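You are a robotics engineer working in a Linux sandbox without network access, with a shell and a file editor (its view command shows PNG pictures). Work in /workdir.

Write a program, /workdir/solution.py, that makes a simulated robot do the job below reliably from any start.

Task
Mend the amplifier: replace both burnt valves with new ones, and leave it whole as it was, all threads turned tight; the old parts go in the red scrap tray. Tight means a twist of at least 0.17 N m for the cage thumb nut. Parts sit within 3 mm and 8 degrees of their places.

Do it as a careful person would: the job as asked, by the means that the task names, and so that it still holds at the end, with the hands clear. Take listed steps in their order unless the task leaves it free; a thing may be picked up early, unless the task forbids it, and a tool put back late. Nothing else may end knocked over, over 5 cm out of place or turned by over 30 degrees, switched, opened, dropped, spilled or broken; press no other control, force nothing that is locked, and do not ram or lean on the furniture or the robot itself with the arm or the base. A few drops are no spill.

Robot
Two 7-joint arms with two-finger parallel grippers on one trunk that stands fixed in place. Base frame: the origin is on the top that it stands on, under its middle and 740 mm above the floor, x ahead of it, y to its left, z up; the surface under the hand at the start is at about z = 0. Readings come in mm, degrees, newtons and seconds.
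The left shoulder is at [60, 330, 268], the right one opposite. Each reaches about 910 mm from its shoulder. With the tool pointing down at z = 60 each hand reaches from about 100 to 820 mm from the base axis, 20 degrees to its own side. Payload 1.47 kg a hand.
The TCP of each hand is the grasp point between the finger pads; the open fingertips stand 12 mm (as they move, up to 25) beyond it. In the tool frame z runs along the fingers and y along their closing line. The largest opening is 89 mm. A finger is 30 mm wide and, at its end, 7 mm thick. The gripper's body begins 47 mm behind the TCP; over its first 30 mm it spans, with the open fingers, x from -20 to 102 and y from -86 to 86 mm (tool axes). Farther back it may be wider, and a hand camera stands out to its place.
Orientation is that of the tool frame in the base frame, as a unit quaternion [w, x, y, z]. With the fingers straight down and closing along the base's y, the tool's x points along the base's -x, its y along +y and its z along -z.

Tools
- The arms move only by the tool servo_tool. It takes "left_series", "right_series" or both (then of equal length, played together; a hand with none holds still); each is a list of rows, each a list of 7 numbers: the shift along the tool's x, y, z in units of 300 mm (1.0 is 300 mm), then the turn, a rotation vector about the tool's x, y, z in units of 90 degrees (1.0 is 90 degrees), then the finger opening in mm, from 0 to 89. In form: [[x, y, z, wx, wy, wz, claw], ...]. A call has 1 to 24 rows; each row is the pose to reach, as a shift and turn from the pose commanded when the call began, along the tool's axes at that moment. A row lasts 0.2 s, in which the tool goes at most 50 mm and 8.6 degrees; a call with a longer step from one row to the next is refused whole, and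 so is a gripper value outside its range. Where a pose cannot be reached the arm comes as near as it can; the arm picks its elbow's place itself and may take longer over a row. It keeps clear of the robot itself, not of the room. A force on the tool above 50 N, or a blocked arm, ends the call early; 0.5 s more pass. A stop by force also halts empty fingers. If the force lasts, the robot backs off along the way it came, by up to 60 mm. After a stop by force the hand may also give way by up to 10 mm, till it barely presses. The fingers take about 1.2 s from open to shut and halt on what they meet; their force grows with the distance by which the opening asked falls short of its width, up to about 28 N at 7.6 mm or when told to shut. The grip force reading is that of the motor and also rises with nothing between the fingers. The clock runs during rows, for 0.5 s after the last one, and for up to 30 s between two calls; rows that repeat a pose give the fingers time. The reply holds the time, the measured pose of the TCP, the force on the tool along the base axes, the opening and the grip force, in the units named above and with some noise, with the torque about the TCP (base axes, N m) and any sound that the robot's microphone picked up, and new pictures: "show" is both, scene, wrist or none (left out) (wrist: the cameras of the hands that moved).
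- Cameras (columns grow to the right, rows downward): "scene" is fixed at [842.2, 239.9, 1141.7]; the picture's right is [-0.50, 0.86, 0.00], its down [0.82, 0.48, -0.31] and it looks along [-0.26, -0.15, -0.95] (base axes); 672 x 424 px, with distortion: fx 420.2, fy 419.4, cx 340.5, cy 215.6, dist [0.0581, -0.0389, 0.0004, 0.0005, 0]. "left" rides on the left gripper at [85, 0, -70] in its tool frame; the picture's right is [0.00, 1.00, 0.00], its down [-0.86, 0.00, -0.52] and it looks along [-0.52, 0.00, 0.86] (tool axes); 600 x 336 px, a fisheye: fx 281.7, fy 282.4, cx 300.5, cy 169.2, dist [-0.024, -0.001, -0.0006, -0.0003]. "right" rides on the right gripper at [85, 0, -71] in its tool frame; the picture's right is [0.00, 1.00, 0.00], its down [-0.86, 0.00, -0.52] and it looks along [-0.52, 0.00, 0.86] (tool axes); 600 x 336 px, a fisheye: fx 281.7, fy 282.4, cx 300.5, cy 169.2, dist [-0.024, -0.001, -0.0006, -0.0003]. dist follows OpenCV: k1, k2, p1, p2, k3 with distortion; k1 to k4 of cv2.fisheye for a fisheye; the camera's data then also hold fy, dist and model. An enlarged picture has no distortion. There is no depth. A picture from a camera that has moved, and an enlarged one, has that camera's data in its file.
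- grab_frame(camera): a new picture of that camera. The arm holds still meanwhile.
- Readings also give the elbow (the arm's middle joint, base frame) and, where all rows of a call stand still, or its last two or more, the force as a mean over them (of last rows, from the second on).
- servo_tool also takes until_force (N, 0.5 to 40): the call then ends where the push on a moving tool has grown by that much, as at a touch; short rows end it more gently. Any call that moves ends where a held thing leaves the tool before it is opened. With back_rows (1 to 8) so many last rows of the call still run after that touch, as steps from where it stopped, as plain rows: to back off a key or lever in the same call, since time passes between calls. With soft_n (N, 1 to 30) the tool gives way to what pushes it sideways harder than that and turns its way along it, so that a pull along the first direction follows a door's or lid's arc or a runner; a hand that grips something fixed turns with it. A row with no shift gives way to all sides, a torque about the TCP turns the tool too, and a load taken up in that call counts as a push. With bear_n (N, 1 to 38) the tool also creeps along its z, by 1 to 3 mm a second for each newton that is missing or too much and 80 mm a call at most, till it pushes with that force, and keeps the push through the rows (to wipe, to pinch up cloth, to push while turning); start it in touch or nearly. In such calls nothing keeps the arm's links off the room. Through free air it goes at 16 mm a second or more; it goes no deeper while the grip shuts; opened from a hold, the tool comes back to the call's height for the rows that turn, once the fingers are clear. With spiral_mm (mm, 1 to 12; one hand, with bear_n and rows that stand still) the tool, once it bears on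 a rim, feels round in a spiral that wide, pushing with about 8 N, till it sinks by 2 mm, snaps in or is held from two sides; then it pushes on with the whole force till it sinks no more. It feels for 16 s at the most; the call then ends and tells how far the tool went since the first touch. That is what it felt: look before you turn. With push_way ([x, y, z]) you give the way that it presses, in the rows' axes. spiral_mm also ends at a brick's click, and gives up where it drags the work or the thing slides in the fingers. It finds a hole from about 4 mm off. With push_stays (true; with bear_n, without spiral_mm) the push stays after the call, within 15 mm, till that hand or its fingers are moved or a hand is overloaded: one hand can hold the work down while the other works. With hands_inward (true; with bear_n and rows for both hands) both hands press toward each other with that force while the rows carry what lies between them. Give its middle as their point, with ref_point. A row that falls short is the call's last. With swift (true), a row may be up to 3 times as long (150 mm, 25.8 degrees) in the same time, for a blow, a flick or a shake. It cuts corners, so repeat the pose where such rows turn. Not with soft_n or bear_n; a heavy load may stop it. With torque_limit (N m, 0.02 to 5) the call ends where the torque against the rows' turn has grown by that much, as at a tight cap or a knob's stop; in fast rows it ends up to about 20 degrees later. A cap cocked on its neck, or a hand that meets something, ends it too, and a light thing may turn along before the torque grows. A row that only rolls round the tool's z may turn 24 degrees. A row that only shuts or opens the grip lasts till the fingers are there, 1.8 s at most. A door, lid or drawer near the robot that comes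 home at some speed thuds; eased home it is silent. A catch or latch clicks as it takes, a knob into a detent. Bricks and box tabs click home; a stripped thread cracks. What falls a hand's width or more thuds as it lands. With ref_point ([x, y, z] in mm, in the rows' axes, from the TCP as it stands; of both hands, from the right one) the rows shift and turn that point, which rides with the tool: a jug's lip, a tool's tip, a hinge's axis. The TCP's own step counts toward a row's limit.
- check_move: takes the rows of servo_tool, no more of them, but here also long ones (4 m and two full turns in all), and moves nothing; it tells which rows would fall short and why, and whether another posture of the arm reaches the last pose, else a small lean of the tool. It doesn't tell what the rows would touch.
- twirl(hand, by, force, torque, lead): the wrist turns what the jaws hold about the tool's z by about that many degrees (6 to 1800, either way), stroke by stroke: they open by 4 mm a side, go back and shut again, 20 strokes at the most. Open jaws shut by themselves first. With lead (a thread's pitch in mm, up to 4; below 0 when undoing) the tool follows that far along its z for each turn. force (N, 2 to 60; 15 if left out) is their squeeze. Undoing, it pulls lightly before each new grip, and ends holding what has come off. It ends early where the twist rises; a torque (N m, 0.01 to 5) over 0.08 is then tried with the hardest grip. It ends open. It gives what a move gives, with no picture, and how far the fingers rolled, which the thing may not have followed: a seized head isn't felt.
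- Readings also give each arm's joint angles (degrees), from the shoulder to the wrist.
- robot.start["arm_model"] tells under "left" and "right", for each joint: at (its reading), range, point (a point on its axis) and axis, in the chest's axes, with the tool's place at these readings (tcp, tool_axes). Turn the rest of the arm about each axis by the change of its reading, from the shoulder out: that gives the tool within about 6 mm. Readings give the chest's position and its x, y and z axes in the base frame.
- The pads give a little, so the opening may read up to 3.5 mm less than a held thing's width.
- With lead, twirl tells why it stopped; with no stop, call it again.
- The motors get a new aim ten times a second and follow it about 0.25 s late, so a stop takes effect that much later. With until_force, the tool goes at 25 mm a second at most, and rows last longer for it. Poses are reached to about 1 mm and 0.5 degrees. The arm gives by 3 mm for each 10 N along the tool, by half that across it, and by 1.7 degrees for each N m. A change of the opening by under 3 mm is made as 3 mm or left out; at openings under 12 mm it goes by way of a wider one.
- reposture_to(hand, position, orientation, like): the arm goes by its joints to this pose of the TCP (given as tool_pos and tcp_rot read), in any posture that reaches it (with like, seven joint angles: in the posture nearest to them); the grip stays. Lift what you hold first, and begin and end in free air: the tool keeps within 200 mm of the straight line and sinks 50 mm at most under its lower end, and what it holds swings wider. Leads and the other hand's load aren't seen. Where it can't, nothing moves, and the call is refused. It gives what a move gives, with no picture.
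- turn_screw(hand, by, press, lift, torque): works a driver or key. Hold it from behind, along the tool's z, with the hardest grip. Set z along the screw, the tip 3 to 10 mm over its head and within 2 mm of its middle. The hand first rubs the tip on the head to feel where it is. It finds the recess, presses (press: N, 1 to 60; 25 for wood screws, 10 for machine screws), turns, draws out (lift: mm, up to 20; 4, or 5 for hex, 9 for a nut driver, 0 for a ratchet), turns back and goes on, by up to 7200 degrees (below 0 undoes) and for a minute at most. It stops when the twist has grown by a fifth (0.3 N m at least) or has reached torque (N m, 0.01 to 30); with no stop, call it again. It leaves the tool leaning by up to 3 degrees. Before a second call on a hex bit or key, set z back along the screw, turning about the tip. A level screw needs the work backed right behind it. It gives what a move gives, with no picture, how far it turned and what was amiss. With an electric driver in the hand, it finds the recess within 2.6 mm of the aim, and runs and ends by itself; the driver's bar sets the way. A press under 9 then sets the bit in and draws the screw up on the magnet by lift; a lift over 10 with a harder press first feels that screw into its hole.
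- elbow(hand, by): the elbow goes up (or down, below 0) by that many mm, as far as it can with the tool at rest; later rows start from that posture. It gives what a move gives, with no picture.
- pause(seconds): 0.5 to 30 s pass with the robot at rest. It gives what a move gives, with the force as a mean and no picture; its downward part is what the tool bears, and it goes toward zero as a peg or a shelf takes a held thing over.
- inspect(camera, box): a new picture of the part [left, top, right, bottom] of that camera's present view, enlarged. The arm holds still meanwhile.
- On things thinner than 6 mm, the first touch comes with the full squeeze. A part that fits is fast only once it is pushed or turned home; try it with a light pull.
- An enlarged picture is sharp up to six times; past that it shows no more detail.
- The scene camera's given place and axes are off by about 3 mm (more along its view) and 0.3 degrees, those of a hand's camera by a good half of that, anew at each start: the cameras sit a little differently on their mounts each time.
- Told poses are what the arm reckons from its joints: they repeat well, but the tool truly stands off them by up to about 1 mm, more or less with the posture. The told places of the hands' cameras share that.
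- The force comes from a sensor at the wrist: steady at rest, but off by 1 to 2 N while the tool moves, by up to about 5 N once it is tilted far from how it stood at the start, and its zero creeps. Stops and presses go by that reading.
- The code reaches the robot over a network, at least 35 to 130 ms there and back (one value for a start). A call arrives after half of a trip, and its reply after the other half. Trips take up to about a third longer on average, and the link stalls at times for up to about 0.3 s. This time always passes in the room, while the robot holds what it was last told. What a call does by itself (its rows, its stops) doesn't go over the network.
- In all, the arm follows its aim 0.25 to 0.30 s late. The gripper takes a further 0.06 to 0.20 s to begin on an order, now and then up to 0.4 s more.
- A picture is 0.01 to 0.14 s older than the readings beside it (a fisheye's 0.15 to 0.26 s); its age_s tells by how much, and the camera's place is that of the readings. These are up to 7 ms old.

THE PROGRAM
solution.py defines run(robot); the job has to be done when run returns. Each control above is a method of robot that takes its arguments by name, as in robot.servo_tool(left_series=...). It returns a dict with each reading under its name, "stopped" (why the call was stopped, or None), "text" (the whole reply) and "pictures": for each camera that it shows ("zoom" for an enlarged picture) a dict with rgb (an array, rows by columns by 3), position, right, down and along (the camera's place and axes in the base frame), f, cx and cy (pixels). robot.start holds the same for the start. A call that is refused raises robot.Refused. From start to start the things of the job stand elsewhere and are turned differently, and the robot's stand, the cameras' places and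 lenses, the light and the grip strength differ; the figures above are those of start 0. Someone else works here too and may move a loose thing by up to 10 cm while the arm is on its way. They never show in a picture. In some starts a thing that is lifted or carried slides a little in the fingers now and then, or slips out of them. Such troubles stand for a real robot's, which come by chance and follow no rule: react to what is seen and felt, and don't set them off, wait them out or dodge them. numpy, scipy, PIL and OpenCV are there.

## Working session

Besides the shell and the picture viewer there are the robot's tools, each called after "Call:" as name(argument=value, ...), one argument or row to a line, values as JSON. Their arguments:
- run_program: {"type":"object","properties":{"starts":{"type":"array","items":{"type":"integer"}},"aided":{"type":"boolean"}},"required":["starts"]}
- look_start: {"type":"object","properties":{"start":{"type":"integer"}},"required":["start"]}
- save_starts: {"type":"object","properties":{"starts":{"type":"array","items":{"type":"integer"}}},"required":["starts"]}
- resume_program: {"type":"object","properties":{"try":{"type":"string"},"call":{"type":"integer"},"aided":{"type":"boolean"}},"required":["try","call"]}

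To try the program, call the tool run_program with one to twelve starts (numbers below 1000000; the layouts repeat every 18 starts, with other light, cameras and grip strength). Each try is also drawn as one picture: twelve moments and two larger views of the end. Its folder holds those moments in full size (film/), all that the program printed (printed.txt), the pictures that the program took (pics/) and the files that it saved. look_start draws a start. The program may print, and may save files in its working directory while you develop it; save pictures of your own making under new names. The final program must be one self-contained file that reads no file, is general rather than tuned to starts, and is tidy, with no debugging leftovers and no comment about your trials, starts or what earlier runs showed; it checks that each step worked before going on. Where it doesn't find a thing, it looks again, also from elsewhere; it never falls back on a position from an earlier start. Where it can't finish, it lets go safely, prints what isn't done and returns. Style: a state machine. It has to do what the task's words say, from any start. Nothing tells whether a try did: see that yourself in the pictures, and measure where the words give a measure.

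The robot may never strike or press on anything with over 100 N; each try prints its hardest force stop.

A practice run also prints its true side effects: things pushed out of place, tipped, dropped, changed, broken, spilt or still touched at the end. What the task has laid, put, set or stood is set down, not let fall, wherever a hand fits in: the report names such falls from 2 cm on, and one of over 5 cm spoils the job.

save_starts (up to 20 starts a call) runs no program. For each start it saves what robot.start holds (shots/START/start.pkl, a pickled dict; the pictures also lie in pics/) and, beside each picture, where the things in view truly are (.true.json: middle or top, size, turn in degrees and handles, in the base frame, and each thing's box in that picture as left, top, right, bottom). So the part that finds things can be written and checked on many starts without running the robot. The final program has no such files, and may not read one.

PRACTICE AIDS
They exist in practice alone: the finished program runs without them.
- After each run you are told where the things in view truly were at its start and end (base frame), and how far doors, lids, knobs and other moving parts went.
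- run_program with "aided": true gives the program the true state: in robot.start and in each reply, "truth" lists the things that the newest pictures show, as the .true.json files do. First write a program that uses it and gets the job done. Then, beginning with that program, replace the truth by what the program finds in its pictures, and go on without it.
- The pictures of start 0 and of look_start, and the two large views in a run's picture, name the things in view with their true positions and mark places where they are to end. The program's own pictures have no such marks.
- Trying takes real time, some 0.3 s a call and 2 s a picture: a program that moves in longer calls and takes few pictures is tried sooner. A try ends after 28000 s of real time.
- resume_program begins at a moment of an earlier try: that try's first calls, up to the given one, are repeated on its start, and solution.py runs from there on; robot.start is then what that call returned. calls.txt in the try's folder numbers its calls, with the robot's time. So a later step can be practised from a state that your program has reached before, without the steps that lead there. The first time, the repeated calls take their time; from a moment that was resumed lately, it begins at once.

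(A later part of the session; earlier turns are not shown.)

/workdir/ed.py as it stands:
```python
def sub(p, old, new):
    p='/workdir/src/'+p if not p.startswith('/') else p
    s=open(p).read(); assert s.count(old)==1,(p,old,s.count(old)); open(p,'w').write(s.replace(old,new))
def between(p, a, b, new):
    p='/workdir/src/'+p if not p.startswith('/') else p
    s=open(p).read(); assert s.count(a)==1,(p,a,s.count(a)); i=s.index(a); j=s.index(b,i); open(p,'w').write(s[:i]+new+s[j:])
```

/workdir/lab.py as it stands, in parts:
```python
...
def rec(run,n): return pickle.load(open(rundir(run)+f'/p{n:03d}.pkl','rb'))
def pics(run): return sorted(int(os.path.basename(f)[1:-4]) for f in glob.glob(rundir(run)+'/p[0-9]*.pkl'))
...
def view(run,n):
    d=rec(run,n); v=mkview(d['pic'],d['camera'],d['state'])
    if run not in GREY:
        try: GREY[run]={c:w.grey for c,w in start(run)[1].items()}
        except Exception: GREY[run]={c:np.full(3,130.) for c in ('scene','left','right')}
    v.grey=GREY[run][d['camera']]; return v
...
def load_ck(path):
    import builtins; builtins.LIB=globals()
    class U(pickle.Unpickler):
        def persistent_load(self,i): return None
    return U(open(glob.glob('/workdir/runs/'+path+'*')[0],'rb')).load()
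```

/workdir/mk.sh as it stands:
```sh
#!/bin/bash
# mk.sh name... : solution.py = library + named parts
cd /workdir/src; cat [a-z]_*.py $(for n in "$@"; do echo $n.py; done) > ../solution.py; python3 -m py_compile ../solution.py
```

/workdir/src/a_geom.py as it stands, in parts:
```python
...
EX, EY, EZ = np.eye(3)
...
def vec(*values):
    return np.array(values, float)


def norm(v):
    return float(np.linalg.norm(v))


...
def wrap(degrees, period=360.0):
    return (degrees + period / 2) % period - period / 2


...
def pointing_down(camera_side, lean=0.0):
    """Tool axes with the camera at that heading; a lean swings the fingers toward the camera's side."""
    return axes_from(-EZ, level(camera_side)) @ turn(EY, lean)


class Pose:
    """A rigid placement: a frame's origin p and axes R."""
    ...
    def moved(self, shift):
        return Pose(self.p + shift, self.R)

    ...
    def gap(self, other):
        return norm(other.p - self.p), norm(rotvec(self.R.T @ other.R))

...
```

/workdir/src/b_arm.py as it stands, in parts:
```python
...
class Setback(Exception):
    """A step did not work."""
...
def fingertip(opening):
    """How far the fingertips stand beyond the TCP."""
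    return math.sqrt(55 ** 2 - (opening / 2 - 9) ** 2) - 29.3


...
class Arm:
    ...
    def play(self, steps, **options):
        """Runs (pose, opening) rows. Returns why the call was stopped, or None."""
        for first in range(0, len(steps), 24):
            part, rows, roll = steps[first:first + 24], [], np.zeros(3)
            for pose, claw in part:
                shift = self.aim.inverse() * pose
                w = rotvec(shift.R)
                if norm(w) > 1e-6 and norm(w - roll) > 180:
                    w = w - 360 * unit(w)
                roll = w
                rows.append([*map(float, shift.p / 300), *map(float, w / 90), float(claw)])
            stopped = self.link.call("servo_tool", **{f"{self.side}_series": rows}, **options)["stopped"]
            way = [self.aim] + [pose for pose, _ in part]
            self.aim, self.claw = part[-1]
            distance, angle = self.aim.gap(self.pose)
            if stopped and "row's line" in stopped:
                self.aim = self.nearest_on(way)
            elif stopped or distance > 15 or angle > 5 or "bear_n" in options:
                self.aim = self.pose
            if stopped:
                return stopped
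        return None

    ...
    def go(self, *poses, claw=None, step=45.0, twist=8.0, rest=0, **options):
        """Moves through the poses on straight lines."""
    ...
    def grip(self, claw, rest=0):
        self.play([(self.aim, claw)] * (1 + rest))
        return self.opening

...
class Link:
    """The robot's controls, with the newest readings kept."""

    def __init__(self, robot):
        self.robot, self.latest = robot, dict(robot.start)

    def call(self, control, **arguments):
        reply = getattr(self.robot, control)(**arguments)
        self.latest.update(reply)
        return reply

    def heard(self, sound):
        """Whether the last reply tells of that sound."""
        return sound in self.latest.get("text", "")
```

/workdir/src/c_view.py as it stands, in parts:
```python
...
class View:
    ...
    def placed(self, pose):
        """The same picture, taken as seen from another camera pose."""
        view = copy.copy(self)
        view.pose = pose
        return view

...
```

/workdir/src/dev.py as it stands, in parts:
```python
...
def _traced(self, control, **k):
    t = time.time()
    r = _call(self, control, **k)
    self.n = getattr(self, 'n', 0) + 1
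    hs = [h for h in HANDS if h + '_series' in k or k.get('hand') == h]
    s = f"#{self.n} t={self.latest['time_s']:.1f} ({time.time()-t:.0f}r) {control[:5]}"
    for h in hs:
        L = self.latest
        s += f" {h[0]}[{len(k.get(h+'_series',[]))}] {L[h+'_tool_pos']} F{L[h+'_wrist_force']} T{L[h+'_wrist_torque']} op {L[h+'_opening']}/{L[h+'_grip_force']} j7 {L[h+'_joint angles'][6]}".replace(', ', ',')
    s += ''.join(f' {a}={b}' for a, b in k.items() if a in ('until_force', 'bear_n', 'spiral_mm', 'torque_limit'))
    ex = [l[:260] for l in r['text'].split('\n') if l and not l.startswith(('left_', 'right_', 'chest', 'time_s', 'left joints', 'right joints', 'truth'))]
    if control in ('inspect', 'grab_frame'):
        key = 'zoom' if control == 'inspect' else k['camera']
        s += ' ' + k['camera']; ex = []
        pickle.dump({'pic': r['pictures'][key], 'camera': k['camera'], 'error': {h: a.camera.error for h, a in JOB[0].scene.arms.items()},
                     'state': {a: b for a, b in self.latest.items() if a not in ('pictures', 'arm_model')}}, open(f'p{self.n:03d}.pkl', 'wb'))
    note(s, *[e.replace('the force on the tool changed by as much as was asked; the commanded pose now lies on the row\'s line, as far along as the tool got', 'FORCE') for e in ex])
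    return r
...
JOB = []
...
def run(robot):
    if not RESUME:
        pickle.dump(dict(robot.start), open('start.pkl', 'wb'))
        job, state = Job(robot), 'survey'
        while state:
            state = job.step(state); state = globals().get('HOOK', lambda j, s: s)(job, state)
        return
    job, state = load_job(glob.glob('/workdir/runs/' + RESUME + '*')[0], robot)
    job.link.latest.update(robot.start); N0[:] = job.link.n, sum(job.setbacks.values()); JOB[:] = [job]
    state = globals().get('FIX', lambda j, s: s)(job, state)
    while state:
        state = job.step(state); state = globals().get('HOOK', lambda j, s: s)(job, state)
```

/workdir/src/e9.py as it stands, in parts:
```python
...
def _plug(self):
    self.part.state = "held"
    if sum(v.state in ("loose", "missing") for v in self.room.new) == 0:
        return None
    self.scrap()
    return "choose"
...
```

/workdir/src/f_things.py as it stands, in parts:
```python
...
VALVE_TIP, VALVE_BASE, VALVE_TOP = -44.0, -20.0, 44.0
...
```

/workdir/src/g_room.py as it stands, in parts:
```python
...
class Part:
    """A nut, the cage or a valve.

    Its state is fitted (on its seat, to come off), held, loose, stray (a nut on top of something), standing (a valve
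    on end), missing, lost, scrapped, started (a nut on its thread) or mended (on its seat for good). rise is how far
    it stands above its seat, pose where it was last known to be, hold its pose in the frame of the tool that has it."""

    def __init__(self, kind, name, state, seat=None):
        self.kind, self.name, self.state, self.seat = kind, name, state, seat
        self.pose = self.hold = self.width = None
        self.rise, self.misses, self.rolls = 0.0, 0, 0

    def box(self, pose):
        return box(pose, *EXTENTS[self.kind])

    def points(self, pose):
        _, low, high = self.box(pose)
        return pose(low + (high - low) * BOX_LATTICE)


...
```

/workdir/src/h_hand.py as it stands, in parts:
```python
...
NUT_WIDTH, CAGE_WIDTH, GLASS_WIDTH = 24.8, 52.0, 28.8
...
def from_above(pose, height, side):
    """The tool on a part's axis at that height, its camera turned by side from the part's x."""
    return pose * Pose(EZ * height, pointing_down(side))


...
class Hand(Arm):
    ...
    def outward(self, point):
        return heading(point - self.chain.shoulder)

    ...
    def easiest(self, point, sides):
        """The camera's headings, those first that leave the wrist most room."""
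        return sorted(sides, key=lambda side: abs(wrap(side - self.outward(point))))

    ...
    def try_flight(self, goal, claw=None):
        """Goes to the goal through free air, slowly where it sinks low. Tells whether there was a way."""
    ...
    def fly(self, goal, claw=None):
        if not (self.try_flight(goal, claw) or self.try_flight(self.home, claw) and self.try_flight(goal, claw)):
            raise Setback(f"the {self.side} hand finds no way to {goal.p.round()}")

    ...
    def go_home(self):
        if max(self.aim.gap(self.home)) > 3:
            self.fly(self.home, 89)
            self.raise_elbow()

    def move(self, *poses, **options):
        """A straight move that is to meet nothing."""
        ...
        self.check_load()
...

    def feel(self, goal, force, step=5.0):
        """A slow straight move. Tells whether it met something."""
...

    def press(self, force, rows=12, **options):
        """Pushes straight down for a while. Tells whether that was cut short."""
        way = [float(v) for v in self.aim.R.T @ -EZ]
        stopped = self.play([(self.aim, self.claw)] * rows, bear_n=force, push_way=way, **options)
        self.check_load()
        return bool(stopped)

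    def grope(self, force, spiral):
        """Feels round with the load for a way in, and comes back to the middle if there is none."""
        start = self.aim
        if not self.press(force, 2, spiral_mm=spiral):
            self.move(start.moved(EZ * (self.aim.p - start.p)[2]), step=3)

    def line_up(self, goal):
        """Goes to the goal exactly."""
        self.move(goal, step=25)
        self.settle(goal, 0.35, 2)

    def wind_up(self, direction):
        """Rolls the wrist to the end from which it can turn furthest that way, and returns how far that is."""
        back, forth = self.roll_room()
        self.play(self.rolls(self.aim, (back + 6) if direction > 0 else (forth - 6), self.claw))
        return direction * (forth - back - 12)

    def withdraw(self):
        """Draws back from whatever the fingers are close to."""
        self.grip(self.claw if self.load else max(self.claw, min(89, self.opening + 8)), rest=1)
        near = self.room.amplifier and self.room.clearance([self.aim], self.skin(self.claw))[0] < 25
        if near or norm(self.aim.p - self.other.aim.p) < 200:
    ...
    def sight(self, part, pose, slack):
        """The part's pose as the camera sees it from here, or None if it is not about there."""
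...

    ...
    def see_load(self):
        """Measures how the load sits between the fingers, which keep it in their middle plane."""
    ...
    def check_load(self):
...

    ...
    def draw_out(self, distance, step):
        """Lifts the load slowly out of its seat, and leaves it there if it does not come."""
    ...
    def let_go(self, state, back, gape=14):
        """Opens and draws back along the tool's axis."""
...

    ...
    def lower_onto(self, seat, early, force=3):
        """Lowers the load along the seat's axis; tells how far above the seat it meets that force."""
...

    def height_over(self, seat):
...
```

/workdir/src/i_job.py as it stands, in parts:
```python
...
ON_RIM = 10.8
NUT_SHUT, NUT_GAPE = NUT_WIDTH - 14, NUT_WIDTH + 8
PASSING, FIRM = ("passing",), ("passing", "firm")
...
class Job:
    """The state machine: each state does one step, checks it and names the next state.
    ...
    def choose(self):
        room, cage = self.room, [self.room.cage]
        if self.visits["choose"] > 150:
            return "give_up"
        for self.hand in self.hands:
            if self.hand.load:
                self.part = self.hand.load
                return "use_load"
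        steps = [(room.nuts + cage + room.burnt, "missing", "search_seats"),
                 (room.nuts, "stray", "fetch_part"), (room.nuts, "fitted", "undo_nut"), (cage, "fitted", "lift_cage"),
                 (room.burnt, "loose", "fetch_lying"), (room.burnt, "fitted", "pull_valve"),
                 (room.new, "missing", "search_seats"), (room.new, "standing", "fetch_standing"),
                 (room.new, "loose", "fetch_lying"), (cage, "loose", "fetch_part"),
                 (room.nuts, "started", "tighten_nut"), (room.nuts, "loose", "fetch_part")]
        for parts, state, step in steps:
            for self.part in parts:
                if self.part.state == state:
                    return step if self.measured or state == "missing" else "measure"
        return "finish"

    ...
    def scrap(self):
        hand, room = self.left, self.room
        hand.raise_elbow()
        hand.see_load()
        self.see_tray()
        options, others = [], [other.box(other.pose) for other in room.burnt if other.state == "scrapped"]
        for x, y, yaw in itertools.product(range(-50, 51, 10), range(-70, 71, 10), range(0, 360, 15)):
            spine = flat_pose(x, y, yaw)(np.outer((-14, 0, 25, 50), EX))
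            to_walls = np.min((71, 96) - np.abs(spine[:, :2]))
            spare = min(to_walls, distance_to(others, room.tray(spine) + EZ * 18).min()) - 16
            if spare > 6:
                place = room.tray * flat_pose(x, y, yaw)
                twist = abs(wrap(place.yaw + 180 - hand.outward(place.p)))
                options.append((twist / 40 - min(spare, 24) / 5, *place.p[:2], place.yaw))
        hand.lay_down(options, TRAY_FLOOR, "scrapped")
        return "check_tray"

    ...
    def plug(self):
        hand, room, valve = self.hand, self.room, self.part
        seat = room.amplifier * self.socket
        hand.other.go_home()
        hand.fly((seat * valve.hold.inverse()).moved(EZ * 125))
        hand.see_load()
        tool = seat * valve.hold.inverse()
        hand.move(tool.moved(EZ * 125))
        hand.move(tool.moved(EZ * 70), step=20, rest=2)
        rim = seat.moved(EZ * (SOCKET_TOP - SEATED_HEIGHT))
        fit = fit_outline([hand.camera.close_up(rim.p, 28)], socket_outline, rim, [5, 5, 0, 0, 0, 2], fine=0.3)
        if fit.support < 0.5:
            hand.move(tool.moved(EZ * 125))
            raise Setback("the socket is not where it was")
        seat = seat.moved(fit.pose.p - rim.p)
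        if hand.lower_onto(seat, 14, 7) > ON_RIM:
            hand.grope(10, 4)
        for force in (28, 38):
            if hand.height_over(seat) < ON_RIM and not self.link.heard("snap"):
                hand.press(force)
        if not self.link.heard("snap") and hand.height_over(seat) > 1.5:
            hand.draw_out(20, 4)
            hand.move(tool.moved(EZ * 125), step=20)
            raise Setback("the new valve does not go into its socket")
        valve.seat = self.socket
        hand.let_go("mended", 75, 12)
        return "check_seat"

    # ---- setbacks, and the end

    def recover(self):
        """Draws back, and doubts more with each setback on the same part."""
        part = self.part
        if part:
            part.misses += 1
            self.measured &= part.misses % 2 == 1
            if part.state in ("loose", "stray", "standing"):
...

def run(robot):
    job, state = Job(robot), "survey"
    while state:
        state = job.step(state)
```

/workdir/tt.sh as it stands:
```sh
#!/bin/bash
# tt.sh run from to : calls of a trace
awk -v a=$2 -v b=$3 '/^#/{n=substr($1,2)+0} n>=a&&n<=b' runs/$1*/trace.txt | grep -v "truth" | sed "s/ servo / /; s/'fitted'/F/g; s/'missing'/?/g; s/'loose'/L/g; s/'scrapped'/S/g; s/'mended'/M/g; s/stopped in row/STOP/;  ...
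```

```bash
cd /workdir; cp -r src old/src_ctx5; python3 - <<'EOF'
from ed import *
sub('b_arm.py','''        self.robot, self.latest = robot, dict(robot.start)
''','''        self.robot, self.latest, self.snaps = robot, dict(robot.start), 0
''')
between('b_arm.py','''        self.latest.update(reply)
        return reply

    def heard''','''        return sound in''','''        self.latest.update(reply)
        self.snaps += any("heard" in line and "snap" in line for line in reply["text"].splitlines())
        return reply
@@''')
sub('b_arm.py','''@@        return sound in self.latest.get("text", "")
''','')
sub('b_arm.py','''"""The robot's controls, with the newest readings kept."""''','''"""The robot's controls, with the newest readings and the number of snaps heard."""''')
sub('b_arm.py','''            elif stopped or distance > 15 or angle > 5 or "bear_n" in options:''','''            elif stopped or "bear_n" in options or (distance > 15 or angle > 5) and norm(self.force) < 10:''')
between('h_hand.py','''    def press(self, force, rows=12, **options):''','''    def line_up(''','''    def grope(self, force, spiral):
        """Feels round with the load for a way in, and comes back to the middle if there is none."""
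        start, way = self.aim, [float(v) for v in self.aim.R.T @ -EZ]
        stopped = self.play([(start, self.claw)] * 2, bear_n=force, push_way=way, spiral_mm=spiral)
        self.check_load()
        if not stopped:
            self.move(start.moved(EZ * (self.aim.p - start.p)[2]), step=3)

    def push_down(self, limit, lowest):
        """Pushes down in short steps to a snap, that force or that height, trimming out the arm's sideways give."""
        line, snaps = self.pose, self.link.snaps
        for _ in range(14):
            here, force = self.pose, self.force
            if self.link.snaps > snaps or force[2] > limit or here.p[2] < lowest:
                break
            trim = (line.p - here.p + 0.15 * force) * (1, 1, 0)
            if self.go(Pose(self.aim.p + trim - 3.5 * EZ, line.R @ here.R.T @ self.aim.R), rest=1):
                break
        self.move(Pose((*line.p[:2], self.pose.p[2]), line.R), step=5)

''')
between('i_job.py','''        if hand.lower_onto(seat, 14, 7) > ON_RIM:''','''    # ---- setbacks, and the end''','''        snaps = self.link.snaps
        if hand.lower_onto(seat, 14, 7) > ON_RIM:
            hand.grope(10, 4)
        if hand.height_over(seat) > ON_RIM:
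            hand.draw_out(20, 4)
            hand.move(tool.moved(EZ * 125), step=20)
            raise Setback("the new valve does not go into its socket")
        if self.link.snaps == snaps:
            hand.push_down(24, tool.p[2] - 1)
        valve.seat, home = self.socket, self.link.snaps > snaps
        hand.let_go("mended" if home else "started", 75, 12)
        return "check_seat" if home else "choose"

    def press_valve(self):
        """Presses a valve that has not snapped in on its top, with shut fingertips, and feels how high it ends."""
        hand, valve, snaps = self.left, self.part, self.link.snaps
        seat = self.room.amplifier * valve.seat
        side = hand.easiest(seat.p, (seat.yaw, seat.yaw + 180))[0] - seat.yaw
        tool = from_above(seat, VALVE_TOP + fingertip(SHUT), side)
        self.right.go_home()
        hand.fly(tool.moved(EZ * 45), 44)
        pose = hand.sight(valve, seat.moved(EZ * 5), [1.5, 1.5, 6, 3, 3, 0])
        if pose is None:
            valve.state, valve.pose = "missing", seat
            return "choose"
        hand.grip(SHUT)
        hand.line_up(tool.moved(EZ * 18))
        hand.feel(tool.moved(-EZ * 4), 3, 2.5)
        hand.push_down(40, tool.p[2] - 3)
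        rise = hand.pose.p[2] - tool.p[2]
        hand.move(tool.moved(EZ * 45), step=15)
        hand.grip(44)
        if self.link.snaps == snaps and abs(rise) > 2:
            valve.state, valve.pose = "missing", seat
            raise Setback("the new valve does not go home")
        valve.state = "mended"
        return "check_seat"

''')
sub('i_job.py','''                 (room.new, "missing", "search_seats"), (room.new, "standing", "fetch_standing"),
                 (room.new, "loose", "fetch_lying"), (cage, "loose", "fetch_part"),
                 (room.nuts, "started", "tighten_nut"), (room.nuts, "loose", "fetch_part")]''','''                 (room.new, "started", "press_valve"), (room.new, "missing", "search_seats"),
                 (room.new, "standing", "fetch_standing"), (room.new, "loose", "fetch_lying"),
                 (cage, "loose", "fetch_part"), (room.nuts, "started", "tighten_nut"),
                 (room.nuts, "loose", "fetch_part")]''')
sub('i_job.py','''NUT_SHUT, NUT_GAPE = NUT_WIDTH - 14, NUT_WIDTH + 8''','''SHUT, NUT_SHUT, NUT_GAPE = 2.0, NUT_WIDTH - 14, NUT_WIDTH + 8''')
sub('i_job.py','''                twist = abs(wrap(place.yaw + 180 - hand.outward(place.p)))
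                options.append((twist / 40 - min(spare, 24) / 5, *place.p[:2], place.yaw))''','''                inward = wrap(place.yaw + 180 - hand.outward(place.p))
                options.append((max(inward / 40, -inward / 12) - min(spare, 24) / 5, *place.p[:2], place.yaw))''')
sub('g_room.py','''started (a nut on its thread) or mended''','''started (on its seat, not yet fast) or mended''')
sub('dev.py',''' j7 {L[h+'_joint angles'][6]}"''',''' j{[round(L[h+'_joint angles'][i]) for i in (0,1,2,6)]}"''')
sub('dev.py','''    job.link.latest.update(robot.start); N0''','''    job.link.snaps = 0; job.link.latest.update(robot.start); N0''')
open('src/e14.py','w').write('''
RESUME = '022_start60/ck_157_plug'
STOP_AT = ('fetch_part',)
MAX_SETBACKS = 2
''')
EOF
tail -15 src/b_arm.py; grep -n "heard\|\.press(" src/[a-z]_*.py; ./mk.sh dev e14
```

```text
class Link:
    """The robot's controls, with the newest readings and the number of snaps heard."""

    def __init__(self, robot):
        self.robot, self.latest, self.snaps = robot, dict(robot.start), 0

    def call(self, control, **arguments):
        reply = getattr(self.robot, control)(**arguments)
        self.latest.update(reply)
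        self.snaps += any("heard" in line and "snap" in line for line in reply["text"].splitlines())
        return reply


src/b_arm.py:222:    """The robot's controls, with the newest readings and the number of snaps heard."""
src/b_arm.py:230:        self.snaps += any("heard" in line and "snap" in line for line in reply["text"].splitlines())
```

Call:
resume_program(
  try="022_start60",
  call=157,
)

```text
start 60: the program ran to its end; ended at 435 s after 73 calls; force stops 0; side effects: none; picture: runs/023_start60/film.png
truly, at the start (base frame, mm): amplifier chassis middle [585.0, 65.0, 77.0], turned 98.0 degrees; valve cage middle [579.0, 64.0, 96.0], turned 98.0 degrees; new valve middle [596.0, -294.0, 54.0], turned 87.0 degrees; new valve middle [601.0, -220.0, 54.0], turned 87.0 degrees; cage thumb nut middle [588.0, -3.0, 149.0], turned 98.0 degrees; cage thumb nut middle [569.0, 131.0, 149.0], turned 98.0 degrees; burnt valve middle [582.0, 38.0, 84.0], turned 98.0 degrees; burnt valve middle [575.0, 90.0, 84.0], turned 98.0 degrees; red scrap tray top [612.0, 371.0, 3.0], turned 96.0 degrees; amplifier leaflet middle [221.0, 31.0, 133.0], turned 105.0 degrees; valve block middle [598.0, -257.0, 12.0], turned 87.0 degrees; orange jack plug middle [348.0, 446.0, 16.0], turned 1.0 degrees; orange jack plug middle [314.0, 446.0, 16.0], turned 0.0 degrees; blue jack plug middle [274.0, 446.0, 16.0], turned 178.0 degrees
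truly, at the end (base frame, mm): amplifier chassis middle [585.0, 65.0, 77.0], turned 98.0 degrees; valve cage middle [435.0, -16.0, 46.0], turned 105.0 degrees; new valve middle [582.0, 38.0, 84.0], turned 98.0 degrees; new valve middle [575.0, 90.0, 84.0], turned 98.0 degrees; cage thumb nut middle [374.0, 196.0, 6.0], turned 128.0 degrees; cage thumb nut middle [422.0, 137.0, 6.0], turned 128.0 degrees; burnt valve middle [672.0, 392.0, 18.0], turned -165.0 degrees; burnt valve middle [579.0, 370.0, 19.0], turned 121.0 degrees; red scrap tray top [612.0, 371.0, 3.0], turned 96.0 degrees; valve block middle [598.0, -257.0, 12.0], turned 87.0 degrees; amplifier leaflet middle [242.0, 32.0, 133.0], turned 101.0 degrees; green band t-shirt middle [411.0, -544.0, 46.0], its own corners (two of the hem, then the upper outer ends) [[313.0, -501.0, 2.0], [345.0, -520.0, 1.0], [315.0, -584.0, 30.0], [315.0, -569.0, 4.0]], the middle of its top edge [470.0, -565.0, 79.0], 13% lying open; red scrap tray middle [612.0, 371.0, 15.0], turned 96.0 degrees
stopping at fetch_part
```

```bash
cd /workdir; ./tt.sh 023_start60 157 240 210 | cut -c1-200
```

```text
#158 t=320.1 (6r) r[9] [420.4,-379.5,360.2] F[0.3,0.2,-0.5] T[-0.02,0.04,0.0] op 28.7/28.9 j[8,-22,-13,-3]
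#159 t=323.7 (10r) r[14] [575.2,89.3,239.2] F[0.0,0.3,-0.2] T[-0.04,0.01,0.0] op 28.7/28.3 j[34,44,10,-21]
#160 t=323.7 (1r) inspe right
     fit see_load valve_outline sup 0.78 seen 0.88 moved [-0.3, -1.2, -0.5] 1.1deg -> [574.8,88.3,206.7] yaw 7.6 z[0.013,0.016,1.0]
#161 t=325.1 (4r) r[1] [574.8,88.9,239.2] F[0.2,0.2,-0.2] T[-0.02,0.03,0.0] op 28.7/27.8 j[34,42,10,-21]
#162 t=326.7 (5r) r[5] [574.5,89.0,184.1] F[0.3,0.3,-0.2] T[-0.04,0.04,0.0] op 28.7/28.0 j[33,42,10,-20]
#163 t=326.7 (1r) inspe right
     fit plug socket_outline sup 1.00 seen 1.00 moved [0.4, 0.7, 0.0] 0.0deg -> [575.5,89.5,54.0] yaw 7.8 z[-0.0,-0.0,1.0]
#164 t=328.1 (4r) r[3] [575.2,89.6,133.6] F[0.0,0.5,0.1] T[-0.05,-0.01,0.0] op 28.7/28.2 j[33,44,10,-20]
#165 t=328.9 (3r) r[1] [576.1,89.8,135.4] F[0.1,0.4,-0.7] T[-0.06,0.02,0.0] op 28.7/27.8 j[33,44,10,-20]
#166 t=329.9 (3r) r[1] [574.4,90.6,135.5] F[0.0,0.5,-0.3] T[-0.06,0.02,-0.03] op 28.7/27.8 j[33,44,10,-20]
#167 t=331.9 (6r) r[10] [575.4,90.8,128.9] F[0.3,0.4,0.7] T[-0.06,0.03,0.0] op 28.7/28.0 j[32,44,10,-20] until_force=7 STOP 7 : FORCE
#168 t=336.4 (12r) r[2] [574.3,89.1,121.4] F[0.7,0.5,1.1] T[-0.04,0.0,0.0] op 28.7/27.9 j[33,44,10,-19] bear_n=10 spiral_mm=4 the right tool went since the first touch: [-1.5, -2.1, -7.5] STOP 2 : it 
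#169 t=337.5 (3r) r[2] [574.4,89.2,121.4] F[-0.8,-0.8,4.8] T[-0.14,0.14,0.0] op 28.7/27.7 j[33,44,10,-19]
#170 t=338.5 (3r) r[2] [574.6,89.3,121.2] F[-2.8,-2.5,9.9] T[-0.24,0.23,-0.01] op 28.7/27.9 j[33,44,10,-19]
#171 t=339.5 (3r) r[2] [574.4,89.1,120.6] F[-3.4,-2.1,12.7] T[-0.24,0.21,-0.02] op 28.7/28.0 j[33,44,10,-19]
#172 t=340.5 (3r) r[2] [574.4,89.2,120.3] F[-3.6,-2.5,16.3] T[-0.27,0.23,-0.04] op 28.7/27.7 j[33,44,10,-19]
#173 t=341.6 (3r) r[2] [574.4,89.8,119.9] F[-3.0,-2.6,19.4] T[-0.23,0.22,-0.04] op 28.7/28.0 j[33,44,10,-19]
#174 t=342.6 (3r) r[2] [575.1,90.0,115.8] F[-0.7,-0.3,17.7] T[0.01,0.13,-0.03] op 28.7/27.7 j[33,44,10,-19] heard: snap
#175 t=344.0 (5r) r[4] [575.2,89.7,115.8] F[2.7,2.7,-0.8] T[0.15,-0.13,0.0] op 28.7/27.8 j[33,44,10,-19]
#176 t=345.3 (3r) r[1] [574.5,88.5,115.6] F[0.5,0.2,0.1] T[-0.02,0.07,0.0] op 40.3/0.1 j[33,44,10,-19]
#177 t=346.7 (2r) r[4] [572.8,88.2,189.9] F[0.2,0.2,-0.2] T[-0.02,0.02,-0.01] op 40.3/0.2 j[33,41,10,-20]
== check_seat (call 177) real 893s [L, L, L, S, S, M, 'standing']
#178 t=346.7 (1r) inspe right
     fit sight valve_outline sup 0.78 seen 1.00 moved [-0.5, 0.1, -1.6] 0.0deg -> [574.5,88.9,82.4] yaw 7.8 z[-0.0,-0.0,1.0]
== fetch_standing (call 178) real 894s [L, L, L, S, S, M, 'standing']
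#179 t=351.2 (9r) r[18] [596.3,-294.5,139.7] F[0.3,0.3,0.3] T[-0.04,0.05,0.0] op 59.7/0.0 j[8,18,-5,-2]
#180 t=353.4 (4r) r[8] [597.0,-294.2,140.1] F[0.3,0.5,-0.1] T[-0.05,0.05,0.0] op 59.7/0.1 j[-6,19,11,-116]
#181 t=353.4 (1r) inspe right
#182 t=355.8 (4r) r[8] [597.4,-294.4,140.3] F[0.0,0.5,0.4] T[-0.06,0.0,0.0] op 59.7/0.0 j[8,19,-4,0]
#183 t=355.8 (1r) inspe right
#184 t=358.1 (4r) r[8] [597.4,-294.6,140.0] F[0.2,0.4,0.3] T[-0.05,0.03,0.0] op 59.7/0.0 j[24,20,-23,115]
#185 t=358.1 (1r) inspe right
     fit circle valve_outline sup 0.79 seen 1.00 moved [0.2, -0.5, -0.0] 0.5deg -> [596.9,-293.7,54.0] yaw 86.5 z[-0.003,-0.003,1.0]
      stripe_turned [596.9,-293.7,54.0] yaw -4.3 z[-0.003,-0.003,1.0] clarity 0.55
#186 t=361.5 (6r) r[11] [597.0,-294.4,139.8] F[0.3,0.2,0.1] T[-0.03,0.03,-0.02] op 42.3/0.3 j[3,18,1,-47]
#187 t=362.3 (2r) r[1] [597.0,-294.3,139.8] F[0.2,0.3,0.1] T[-0.05,0.02,-0.02] op 42.3/0.0 j[3,18,1,-47]
#188 t=363.1 (2r) r[1] [596.6,-293.7,140.5] F[0.3,0.4,0.0] T[-0.06,0.04,-0.01] op 42.3/0.1 j[3,18,1,-47]
#189 t=364.0 (2r) r[1] [596.8,-293.4,141.7] F[0.1,0.4,0.1] T[-0.06,0.0,-0.01] op 42.3/0.0 j[3,18,1,-47]
#190 t=366.8 (5r) r[11] [596.8,-293.8,86.2] F[0.1,0.2,0.1] T[-0.03,0.01,-0.01] op 42.3/0.0 j[3,23,1,-46] until_force=5
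#191 t=367.7 (2r) r[1] [596.8,-293.8,86.6] F[0.0,0.4,0.0] T[-0.04,0.02,0.0] op 42.3/0.0 j[3,23,1,-47]
#192 t=369.1 (4r) r[1] [596.7,-293.9,86.5] F[0.1,0.3,0.3] T[-0.04,0.02,0.0] op 28.7/27.8 j[3,23,1,-47]
#193 t=370.7 (4r) r[5] [596.1,-293.5,109.8] F[0.1,0.1,-0.6] T[0.01,0.02,-0.01] op 28.7/27.8 j[3,20,1,-47]
#194 t=371.9 (4r) r[3] [596.8,-294.1,170.9] F[0.4,0.2,-0.2] T[-0.01,0.04,-0.01] op 28.7/28.0 j[3,16,1,-47]
== plug (call 194) real 949s [L, L, L, S, S, M, 'held']
#195 t=376.2 (12r) r[17] [582.9,36.2,241.2] F[0.2,0.3,-0.3] T[-0.03,0.02,0.0] op 28.7/28.1 j[27,36,13,-24]
#196 t=376.2 (1r) inspe right
     fit see_load valve_outline sup 0.71 seen 0.88 moved [-0.2, -1.4, -0.5] 1.0deg -> [582.6,35.0,208.2] yaw 7.6 z[0.012,0.016,1.0]
#197 t=377.1 (2r) r[1] [581.9,37.1,241.6] F[0.4,0.1,-0.5] T[-0.02,0.06,-0.01] op 28.7/27.7 j[26,35,13,-24]
#198 t=378.7 (5r) r[5] [582.0,37.0,187.1] F[0.4,0.4,-0.1] T[-0.05,0.06,-0.01] op 28.7/28.3 j[28,35,10,-24]
#199 t=378.7 (1r) inspe right
     fit plug socket_outline sup 1.00 seen 1.00 moved [0.2, 0.5, 0.0] 0.1deg -> [582.3,37.7,54.0] yaw 7.7 z[-0.0,-0.0,1.0]
#200 t=380.1 (4r) r[3] [582.7,37.8,136.5] F[0.3,0.2,0.1] T[-0.03,0.03,-0.01] op 28.7/27.8 j[28,37,10,-24]
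#201 t=380.9 (3r) r[1] [582.1,38.8,135.5] F[0.5,0.1,-0.4] T[0.0,0.06,-0.02] op 28.7/27.9 j[28,38,10,-24]
#202 t=381.8 (3r) r[1] [581.9,38.4,136.6] F[0.6,0.3,0.0] T[-0.04,0.09,-0.01] op 28.7/28.1 j[28,37,10,-24]
#203 t=383.8 (7r) r[10] [581.7,38.8,129.7] F[0.2,0.1,0.4] T[0.0,0.0,-0.01] op 28.7/27.9 j[27,38,10,-24] until_force=7 STOP 7 : FORCE
#204 t=401.7 (63r) r[2] [582.4,38.4,121.3] F[-2.5,-6.5,9.5] T[-0.4,0.18,-0.08] op 28.1/28.3 j[28,39,10,-21] bear_n=10 spiral_mm=4 the right tool went since the first touch: [0.3, -0.4, -3.2]
#205 t=402.5 (3r) r[1] [582.2,38.6,121.2] F[-1.0,-6.7,8.8] T[-0.44,0.08,-0.15] op 28.1/27.5 j[28,38,10,-24]
#206 t=403.5 (4r) r[2] [582.2,38.6,121.2] F[-0.9,-5.4,12.0] T[-0.34,0.1,-0.14] op 28.1/28.8 j[27,38,10,-24]
#207 t=404.6 (3r) r[2] [582.7,39.2,121.0] F[-2.7,-6.0,16.8] T[-0.41,0.15,-0.13] op 28.1/28.2 j[28,38,10,-24]
#208 t=405.6 (4r) r[2] [582.4,39.6,121.0] F[-2.0,-4.0,19.4] T[-0.28,0.15,-0.15] op 28.1/27.7 j[28,38,10,-24]
#209 t=406.7 (4r) r[2] [582.7,39.3,121.0] F[-2.5,-3.8,24.2] T[-0.31,0.15,-0.13] op 28.1/28.2 j[27,38,10,-24]
#210 t=407.9 (5r) r[3] [582.7,39.4,121.0] F[-0.8,-4.6,8.1] T[-0.31,0.07,-0.14] op 28.1/27.6 j[27,38,11,-25]
#211 t=409.3 (4r) r[1] [582.6,39.3,120.8] F[0.4,0.1,-0.1] T[0.0,0.05,-0.01] op 40.9/0.2 j[27,38,11,-24]
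#212 t=410.8 (3r) r[4] [578.5,40.8,190.3] F[0.1,0.5,0.0] T[-0.06,0.01,0.0] op 40.9/0.0 j[27,34,12,-25]
== press_valve (call 212) real 1080s [L, L, L, S, S, M, 'started']
#213 t=414.0 (6r) r[13] [424.9,-381.7,349.9] F[0.1,0.3,0.0] T[-0.04,0.02,-0.01] op 88.7/0.1 j[2,-21,-8,-6]
#214 t=415.1 (2r) r[2] [420.4,-379.9,360.5] F[0.2,0.2,-0.1] T[-0.02,0.04,-0.01] op 88.7/0.0 j[1,-22,-8,-5]
#215 t=418.1 (6r) l[12] [582.1,36.2,198.2] F[-0.2,-0.2,0.3] T[0.02,-0.03,-0.01] op 44.1/0.1 j[33,27,-5,36]
#216 t=418.1 (1r) inspe left
     fit sight valve_outline sup 0.76 seen 1.00 moved [0.9, -0.6, 1.8] 1.0deg -> [583.0,36.7,90.8] yaw 7.8 z[-0.013,-0.011,1.0]
#217 t=419.7 (3r) l[1] [582.1,36.4,198.2] F[-0.2,-0.2,0.2] T[0.02,-0.02,-0.01] op 2.0/0.1 j[33,26,-5,36]
#218 t=420.7 (2r) l[2] [582.1,36.7,171.5] F[-0.2,-0.6,0.4] T[0.09,-0.02,0.0] op 2.0/0.0 j[33,28,-4,36]
#219 t=421.6 (2r) l[1] [582.4,36.7,171.5] F[0.0,-0.4,0.2] T[0.06,0.0,-0.02] op 2.0/0.1 j[33,28,-5,36]
#220 t=422.5 (2r) l[1] [582.1,38.0,170.2] F[-0.1,-0.3,0.1] T[0.03,-0.02,-0.01] op 2.0/0.2 j[33,28,-5,36]
#221 t=424.7 (5r) l[9] [582.8,37.3,157.8] F[-0.1,-0.3,0.9] T[0.05,0.02,-0.01] op 2.0/0.1 j[33,28,-4,36] until_force=3 STOP 8 : FORCE
#222 t=425.8 (4r) l[2] [582.8,36.3,157.8] F[-0.3,0.1,4.3] T[0.05,0.0,0.0] op 2.0/0.1 j[33,28,-4,36]
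#223 t=426.8 (4r) l[2] [584.0,37.2,157.7] F[-0.5,0.3,9.2] T[0.07,0.01,-0.01] op 1.7/0.0 j[33,29,-4,36]
#224 t=427.8 (3r) l[2] [583.2,36.8,157.1] F[-0.7,0.4,12.0] T[0.09,0.0,0.0] op 1.7/0.1 j[33,28,-4,36]
#225 t=428.9 (3r) l[2] [584.0,37.3,156.3] F[-1.1,0.6,15.9] T[0.14,0.02,-0.03] op 1.7/0.0 j[33,29,-4,35]
#226 t=430.5 (6r) l[2] [582.7,38.3,152.1] F[0.1,1.5,15.1] T[0.05,-0.02,0.03] op 0.0/22.1 j[33,29,-4,36] heard: snap
#227 t=432.3 (6r) l[3] [582.6,36.3,152.2] F[-0.2,-0.8,0.9] T[0.05,-0.01,-0.02] op 2.0/0.0 j[33,29,-4,36]
#228 t=433.7 (3r) l[4] [582.5,37.0,197.8] F[-0.1,-0.3,0.0] T[0.04,-0.01,-0.01] op 2.0/0.0 j[33,27,-4,36]
#229 t=435.2 (3r) l[1] [582.2,36.6,198.2] F[0.0,-0.3,0.3] T[0.04,0.0,-0.01] op 43.5/0.1 j[33,27,-4,36]
== check_seat (call 229) real 1142s [L, L, L, S, S, M, M]
#230 t=435.2 (1r) inspe right
     fit sight valve_outline sup 0.67 seen 0.67 moved [0.3, 0.7, -0.3] 0.0deg -> [582.4,37.9,83.7] yaw 7.8 z[-0.0,0.0,1.0]
== fetch_part (call 230) real 1143s [L, L, L, S, S, M, M]
```

```bash
cd /workdir; python3 - <<'EOF'
from ed import *
sub('i_job.py','''        hand, valve, snaps = self.left, self.part, self.link.snaps
''','''        hand, valve, snaps = self.left, self.part, self.link.snaps
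        self.hand = hand
''')
open('src/e15.py','w').write('''
def run(robot):
    job = Job(robot); JOB[:] = [job]
    rng = np.random.default_rng(1)
    for hand in job.hands:
        s = 1 if hand.side == 'left' else -1
        hand.go_home()
        for k in range(9):
            p = vec(rng.uniform(480, 660), s * rng.uniform(-40, 200), 300)
            top = Pose(p, pointing_down(rng.uniform(-100, 100)))
            if not hand.try_flight(top, 30): continue
            out = []
            def err():
                e = hand.pose.p - hand.aim.p
                out.append(f"{e.round(1).tolist()} {hand.pose.gap(hand.aim)[1]:.1f}".replace(', ', ','))
            hand.move(top.moved(-EZ * 50), step=20, rest=2); err()
            low = top.moved(vec(rng.uniform(-1, 1), rng.uniform(-1, 1), -100))
            hand.move(low, step=25); err()
            hand.move(low.moved(-EZ * 5), step=2.5); err()
            hand.move(low.moved(-EZ * 10), step=2.5); err()
            hand.move(low.moved(-EZ * 20), step=2.5); err()
            print(hand.side[0], *out, sep=' | ')
        hand.go_home()
''')
EOF
./mk.sh dev e15
```

```text
(no output)
```

Call:
run_program(
  starts=[11],
  aided=true,
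)

```text
start 11: the program ran to its end; ended at 153 s after 107 calls; force stops 0; side effects: none; picture: runs/024_start11/film.png
truly, at the start (base frame, mm): amplifier chassis middle [475.0, 80.0, 77.0], turned 92.0 degrees; valve cage middle [469.0, 80.0, 96.0], turned 92.0 degrees; new valve middle [544.0, -262.0, 54.0], turned 79.0 degrees; new valve middle [558.0, -189.0, 54.0], turned 79.0 degrees; cage thumb nut middle [471.0, 12.0, 149.0], turned 92.0 degrees; cage thumb nut middle [467.0, 148.0, 149.0], turned 92.0 degrees; burnt valve middle [470.0, 54.0, 84.0], turned 92.0 degrees; burnt valve middle [468.0, 106.0, 84.0], turned 92.0 degrees; red scrap tray top [581.0, 387.0, 3.0], turned 104.0 degrees; amplifier leaflet middle [222.0, 22.0, 133.0], turned 75.0 degrees; orange jack plug middle [348.0, 446.0, 16.0], turned 1.0 degrees; orange jack plug middle [314.0, 446.0, 16.0], turned 0.0 degrees
truly, at the end (base frame, mm): amplifier chassis middle [475.0, 80.0, 77.0], turned 92.0 degrees; valve cage middle [469.0, 80.0, 96.0], turned 92.0 degrees; new valve middle [544.0, -262.0, 54.0], turned 79.0 degrees; new valve middle [558.0, -189.0, 54.0], turned 79.0 degrees; cage thumb nut middle [471.0, 12.0, 149.0], turned 92.0 degrees; cage thumb nut middle [467.0, 148.0, 149.0], turned 92.0 degrees; burnt valve middle [470.0, 54.0, 84.0], turned 92.0 degrees; burnt valve middle [468.0, 106.0, 84.0], turned 92.0 degrees; red scrap tray top [581.0, 387.0, 3.0], turned 104.0 degrees; green band t-shirt middle [412.0, -544.0, 46.0], its own corners (two of the hem, then the upper outer ends) [[313.0, -501.0, 2.0], [345.0, -519.0, 1.0], [315.0, -583.0, 30.0], [315.0, -569.0, 4.0]], the middle of its top edge [470.0, -565.0, 79.0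], 13% lying open; orange jack plug middle [348.0, 446.0, 16.0], turned 1.0 degrees; orange jack plug middle [314.0, 446.0, 16.0], turned 0.0 degrees; blue jack plug middle [274.0, 446.0, 16.0], turned 178.0 degrees; red scrap tray middle [581.0, 387.0, 15.0], turned 104.0 degrees; blue jack plug middle [240.0, 446.0, 16.0], turned 1.0 degrees; valve block middle [551.0, -226.0, 12.0], turned 79.0 degrees
l | [0.1,-0.3,0.0] 0.3 | [0.4,0.4,-0.3] 0.2 | [0.7,-0.2,0.1] 0.2 | [0.2,-0.0,0.1] 0.2 | [0.4,-0.1,-0.6] 0.2
l | [0.1,0.2,0.1] 0.3 | [0.2,0.4,0.2] 0.3 | [0.2,0.5,-0.8] 0.3 | [0.5,0.5,0.0] 0.3 | [0.4,0.1,-0.1] 0.3
l | [0.1,-0.5,0.0] 0.3 | [-0.0,0.2,-0.2] 0.3 | [0.2,0.0,0.1] 0.3 | [0.1,0.4,-0.6] 0.3 | [0.6,0.2,-0.6] 0.3
l | [0.3,0.1,-0.8] 0.1 | [0.3,0.1,-0.5] 0.2 | [0.1,-0.4,0.1] 0.1 | [0.2,-0.3,-0.4] 0.1 | [0.5,0.1,-0.2] 0.1
l | [0.5,0.5,0.3] 0.4 | [0.1,-0.5,0.2] 0.4 | [0.1,-0.0,-0.1] 0.4 | [0.1,0.1,-0.2] 0.4 | [0.3,-0.2,-0.2] 0.4
l | [0.3,-0.3,0.4] 0.3 | [0.9,-0.0,-0.1] 0.1 | [0.1,0.4,-0.2] 0.1 | [0.7,0.5,0.3] 0.2 | [0.2,0.4,-0.5] 0.1
l | [0.7,-0.2,0.1] 0.3 | [0.6,-0.2,-0.3] 0.3 | [0.4,0.4,-0.7] 0.4 | [0.5,0.2,0.0] 0.3 | [0.8,-0.0,-0.7] 0.3
l | [0.4,-0.5,-0.5] 0.1 | [0.6,-0.2,0.1] 0.1 | [0.0,0.3,-0.3] 0.2 | [0.2,0.5,-0.3] 0.2 | [0.3,0.6,-0.5] 0.2
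r | [-0.2,-0.1,0.3] 0.1 | [-0.2,0.4,0.2] 0.1 | [-0.2,0.4,0.2] 0.1 | [-0.4,0.3,-0.1] 0.1 | [-0.1,0.4,-0.6] 0.1
r | [-0.0,0.0,0.5] 0.1 | [-0.1,0.0,-0.4] 0.1 | [-0.4,-0.1,-0.5] 0.1 | [0.1,-0.1,0.4] 0.1 | [0.1,-0.1,-0.4] 0.1
r | [-0.5,0.2,0.1] 0.2 | [-0.6,0.7,1.0] 0.2 | [0.2,-0.1,0.3] 0.2 | [0.4,-0.2,-0.1] 0.2 | [-0.3,0.5,-0.1] 0.2
r | [-0.4,-0.0,0.0] 0.2 | [-0.3,0.2,0.1] 0.2 | [0.0,0.3,-0.6] 0.2 | [0.2,0.3,0.2] 0.2 | [-0.2,0.2,0.3] 0.2
r | [-0.1,0.3,-0.7] 0.1 | [-0.4,0.2,0.0] 0.1 | [0.6,0.3,0.1] 0.1 | [-0.0,-0.0,-0.2] 0.1 | [-0.6,-0.0,-0.2] 0.1
r | [0.1,0.4,-0.2] 0.3 | [0.2,-0.1,0.2] 0.3 | [-0.3,-0.2,0.1] 0.3 | [-0.3,-0.2,-0.4] 0.3 | [0.1,-0.2,-0.3] 0.3
r | [-0.2,0.3,0.1] 0.2 | [-0.0,0.5,-0.1] 0.2 | [-0.3,0.3,0.1] 0.2 | [-0.4,0.5,0.4] 0.2 | [-0.3,0.5,-0.2] 0.2
r | [-0.1,-0.2,-0.3] 0.2 | [-0.1,0.4,-0.1] 0.2 | [-0.3,0.1,0.1] 0.2 | [-0.2,0.4,-0.2] 0.2 | [-0.2,0.3,-0.3] 0.1
r | [-0.4,0.4,0.0] 0.2 | [0.1,0.1,0.3] 0.2 | [-0.2,0.1,-0.9] 0.2 | [-0.1,0.4,0.0] 0.2 | [-0.4,0.2,0.0] 0.2
```

```bash
cd /workdir; cat > t26.py <<'EOF'
from lab import *
import re
for f in sorted(glob.glob('runs/0*/ck_*_plug.pkl')):
    try: job,_=load_ck(f[5:])
    except Exception as e: continue
    run=f.split('/')[1]; n0=job.link.n; hand,valve=job.hand,job.part; prior=valve.hold
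    ns=[n for n in pics(run) if n0<n<n0+12][:2]
    d=rec(run,ns[0]); job.link.latest.update(d['state']); v=view(run,ns[0]); v=v.placed(v.pose.moved(v.tool.R@hand.camera.error))
    hand.camera.close_up=lambda *a:v
    try: hand.see_load()
    except Setback as e: print(run,e); continue
    m=valve.hold
    lines=[l for l in open(f'runs/{run}/trace.txt') if (k:=re.match(r'#(\d+)',l)) and n0<int(k.group(1))<n0+14 and 'until_force' in l]
    z=re.search(r'\] \[([^\]]*)\]',lines[0]).group(1) if lines else ''
    print(run,n0,hand.side[0],'cam',hand.camera.error.round(1),'prior',prior.p.round(1),prior.R[:,2].round(3),'d mid',(m.p-prior.p).round(1),'d tip',(m(EZ*-44)-prior(EZ*-44)).round(1),'stop',z)
EOF
python3 t26.py; cat src/c_view.py | sed -n 75,136p
```

```text
            if len(uv) > 2:
                cv2.fillConvexPoly(clear, cv2.convexHull(np.clip(uv, -9000, 9000).astype(np.int32)), 0)
        return clear

    def colours(self, grain, point):
        """The picture in units of the table's grey, blurred over that many millimetres at the point."""
        key = "tints", round(max(0.6, grain * self.scale(point)), 1)
        if key not in self.blurred:
            self.blurred[key] = cv2.GaussianBlur((self.rgb / self.grey).astype(np.float32), (0, 0), key[1])
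        return self.blurred[key]

    def table_grey(self):
        xs, ys = np.meshgrid(np.arange(350, 780, 8.0), np.arange(-500, 500, 8.0))
        uv, seen = self.sees(np.stack([xs, ys, 0 * xs], -1))
        colours = sample(self.rgb, uv[seen]).astype(float) + 1
        return np.median(colours[colours.max(1) < 1.3 * colours.min(1)], 0)

    def scale(self, point):
        """Pixels to the millimetre at that point."""
        offset = point - self.pose.p
        return self.f[0] / (norm(offset) if self.model == "fisheye" else max(offset @ self.pose.R[:, 2], 1.0))

    def softened(self, blur):
        """The picture's logarithm, blurred, so that edges count by their contrast."""
        key = round(blur, 1)
        if key not in self.blurred:
            self.blurred[key] = cv2.GaussianBlur(np.log(self.rgb.astype(np.float32) + 20), (0, 0), key)
        return self.blurred[key]


class Camera:
    """The scene camera, or one that rides on an arm; error is how far it sits off its told place, in tool axes."""

    def __init__(self, link, name, arms):
        self.link, self.name, self.arms, self.arm = link, name, arms, arms.get(name)
        self.error, self.grey = np.zeros(3), None
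        self.lens = self.view_of(link.latest["pictures"][name])
        self.grey = self.lens.grey = self.lens.table_grey()
        self.mount = self.arm.pose.inverse() * self.lens.pose if self.arm else None

    def view_of(self, picture):
        screens = [box for arm in self.arms.values() for box in arm.shape(with_camera=arm is not self.arm)]
        view = View(picture, self.arm.pose if self.arm else None, screens, self.grey)
        return view.placed(view.pose.moved(view.tool.R @ self.error)) if self.arm else view

    def whole(self):
        return self.view_of(self.link.call("grab_frame", camera=self.name)["pictures"][self.name])

    def close_up(self, point, radius):
        """An enlarged picture of a ball round the point."""
        lens = self.lens.placed(self.arm.pose * self.mount) if self.arm else self.lens
        half = min(max(16.0, radius * lens.scale(point)), lens.size[0] / 2)
        middle = np.clip(lens.project(point), 16, lens.size - 16)
        box = np.r_[np.maximum(middle - half, 0), np.minimum(middle + half, lens.size)]
        return self.view_of(self.link.call("inspect", camera=self.name, box=[int(v) for v in box])["pictures"]["zoom"])

    def vantage(self, point, axes, distance, slant=18.0):
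        """The tool's pose with these axes that shows the point from that far, clear of the fingers."""
        ray = vec(-math.sin(math.radians(slant)), 0, math.cos(math.radians(slant)))
        return Pose(point - axes @ (self.mount.p + distance * ray), axes)

Traceback (most recent call last):
  File "/workdir/t26.py", line 6, in <module>
    run=f.split('/')[1]; n0=job.link.n; hand,valve=job.hand,job.part; prior=valve.hold
                                                   ^^^^^^^^
AttributeError: 'Job' object has no attribute 'hand'
```

```bash
cd /workdir; sed -i "s/^    run=f.split/    if not hasattr(job,'hand'): continue\n    run=f.split/" t26.py; python3 t26.py
```

```text
015_start71 112 l cam [0. 0. 0.] prior [-0.6 -0.7 32.6] [-0.004  0.01  -1.   ] d mid [-0.3  2.5  1.3] d tip [-0.7  2.9  1.3] stop 655.9,468.7,61.0
016_start67 68 l cam [0. 0. 0.] prior [-0.6 -1.6 31.8] [-0.001  0.003 -1.   ] d mid [2.9 4.5 2. ] d tip [2.2 4.7 2. ] stop 500.2,403.5,43.4
016_start67 87 l cam [0. 0. 0.] prior [-7.6  0.2 59.3] [ 0.18  -0.    -0.984] d mid [ 1.   0.4 -1.8] d tip [ 1.2  0.4 -1.7] stop 518.0,398.6,54.7
016_start70 83 l cam [0. 0. 0.] prior [ 0.3  0.3 32.6] [ 0.003 -0.006 -1.   ] d mid [-1.3 -1.6  4.7] d tip [-0.7 -1.9  4.7] stop 546.3,374.8,44.1Traceback (most recent call last):
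  File "/workdir/t26.py", line 9, in <module>
    d=rec(run,ns[0]); job.link.latest.update(d['state']); v=view(run,ns[0]); v=v.placed(v.pose.moved(v.tool.R@hand.camera.error))
              ~~^^^
IndexError: list index out of range
```

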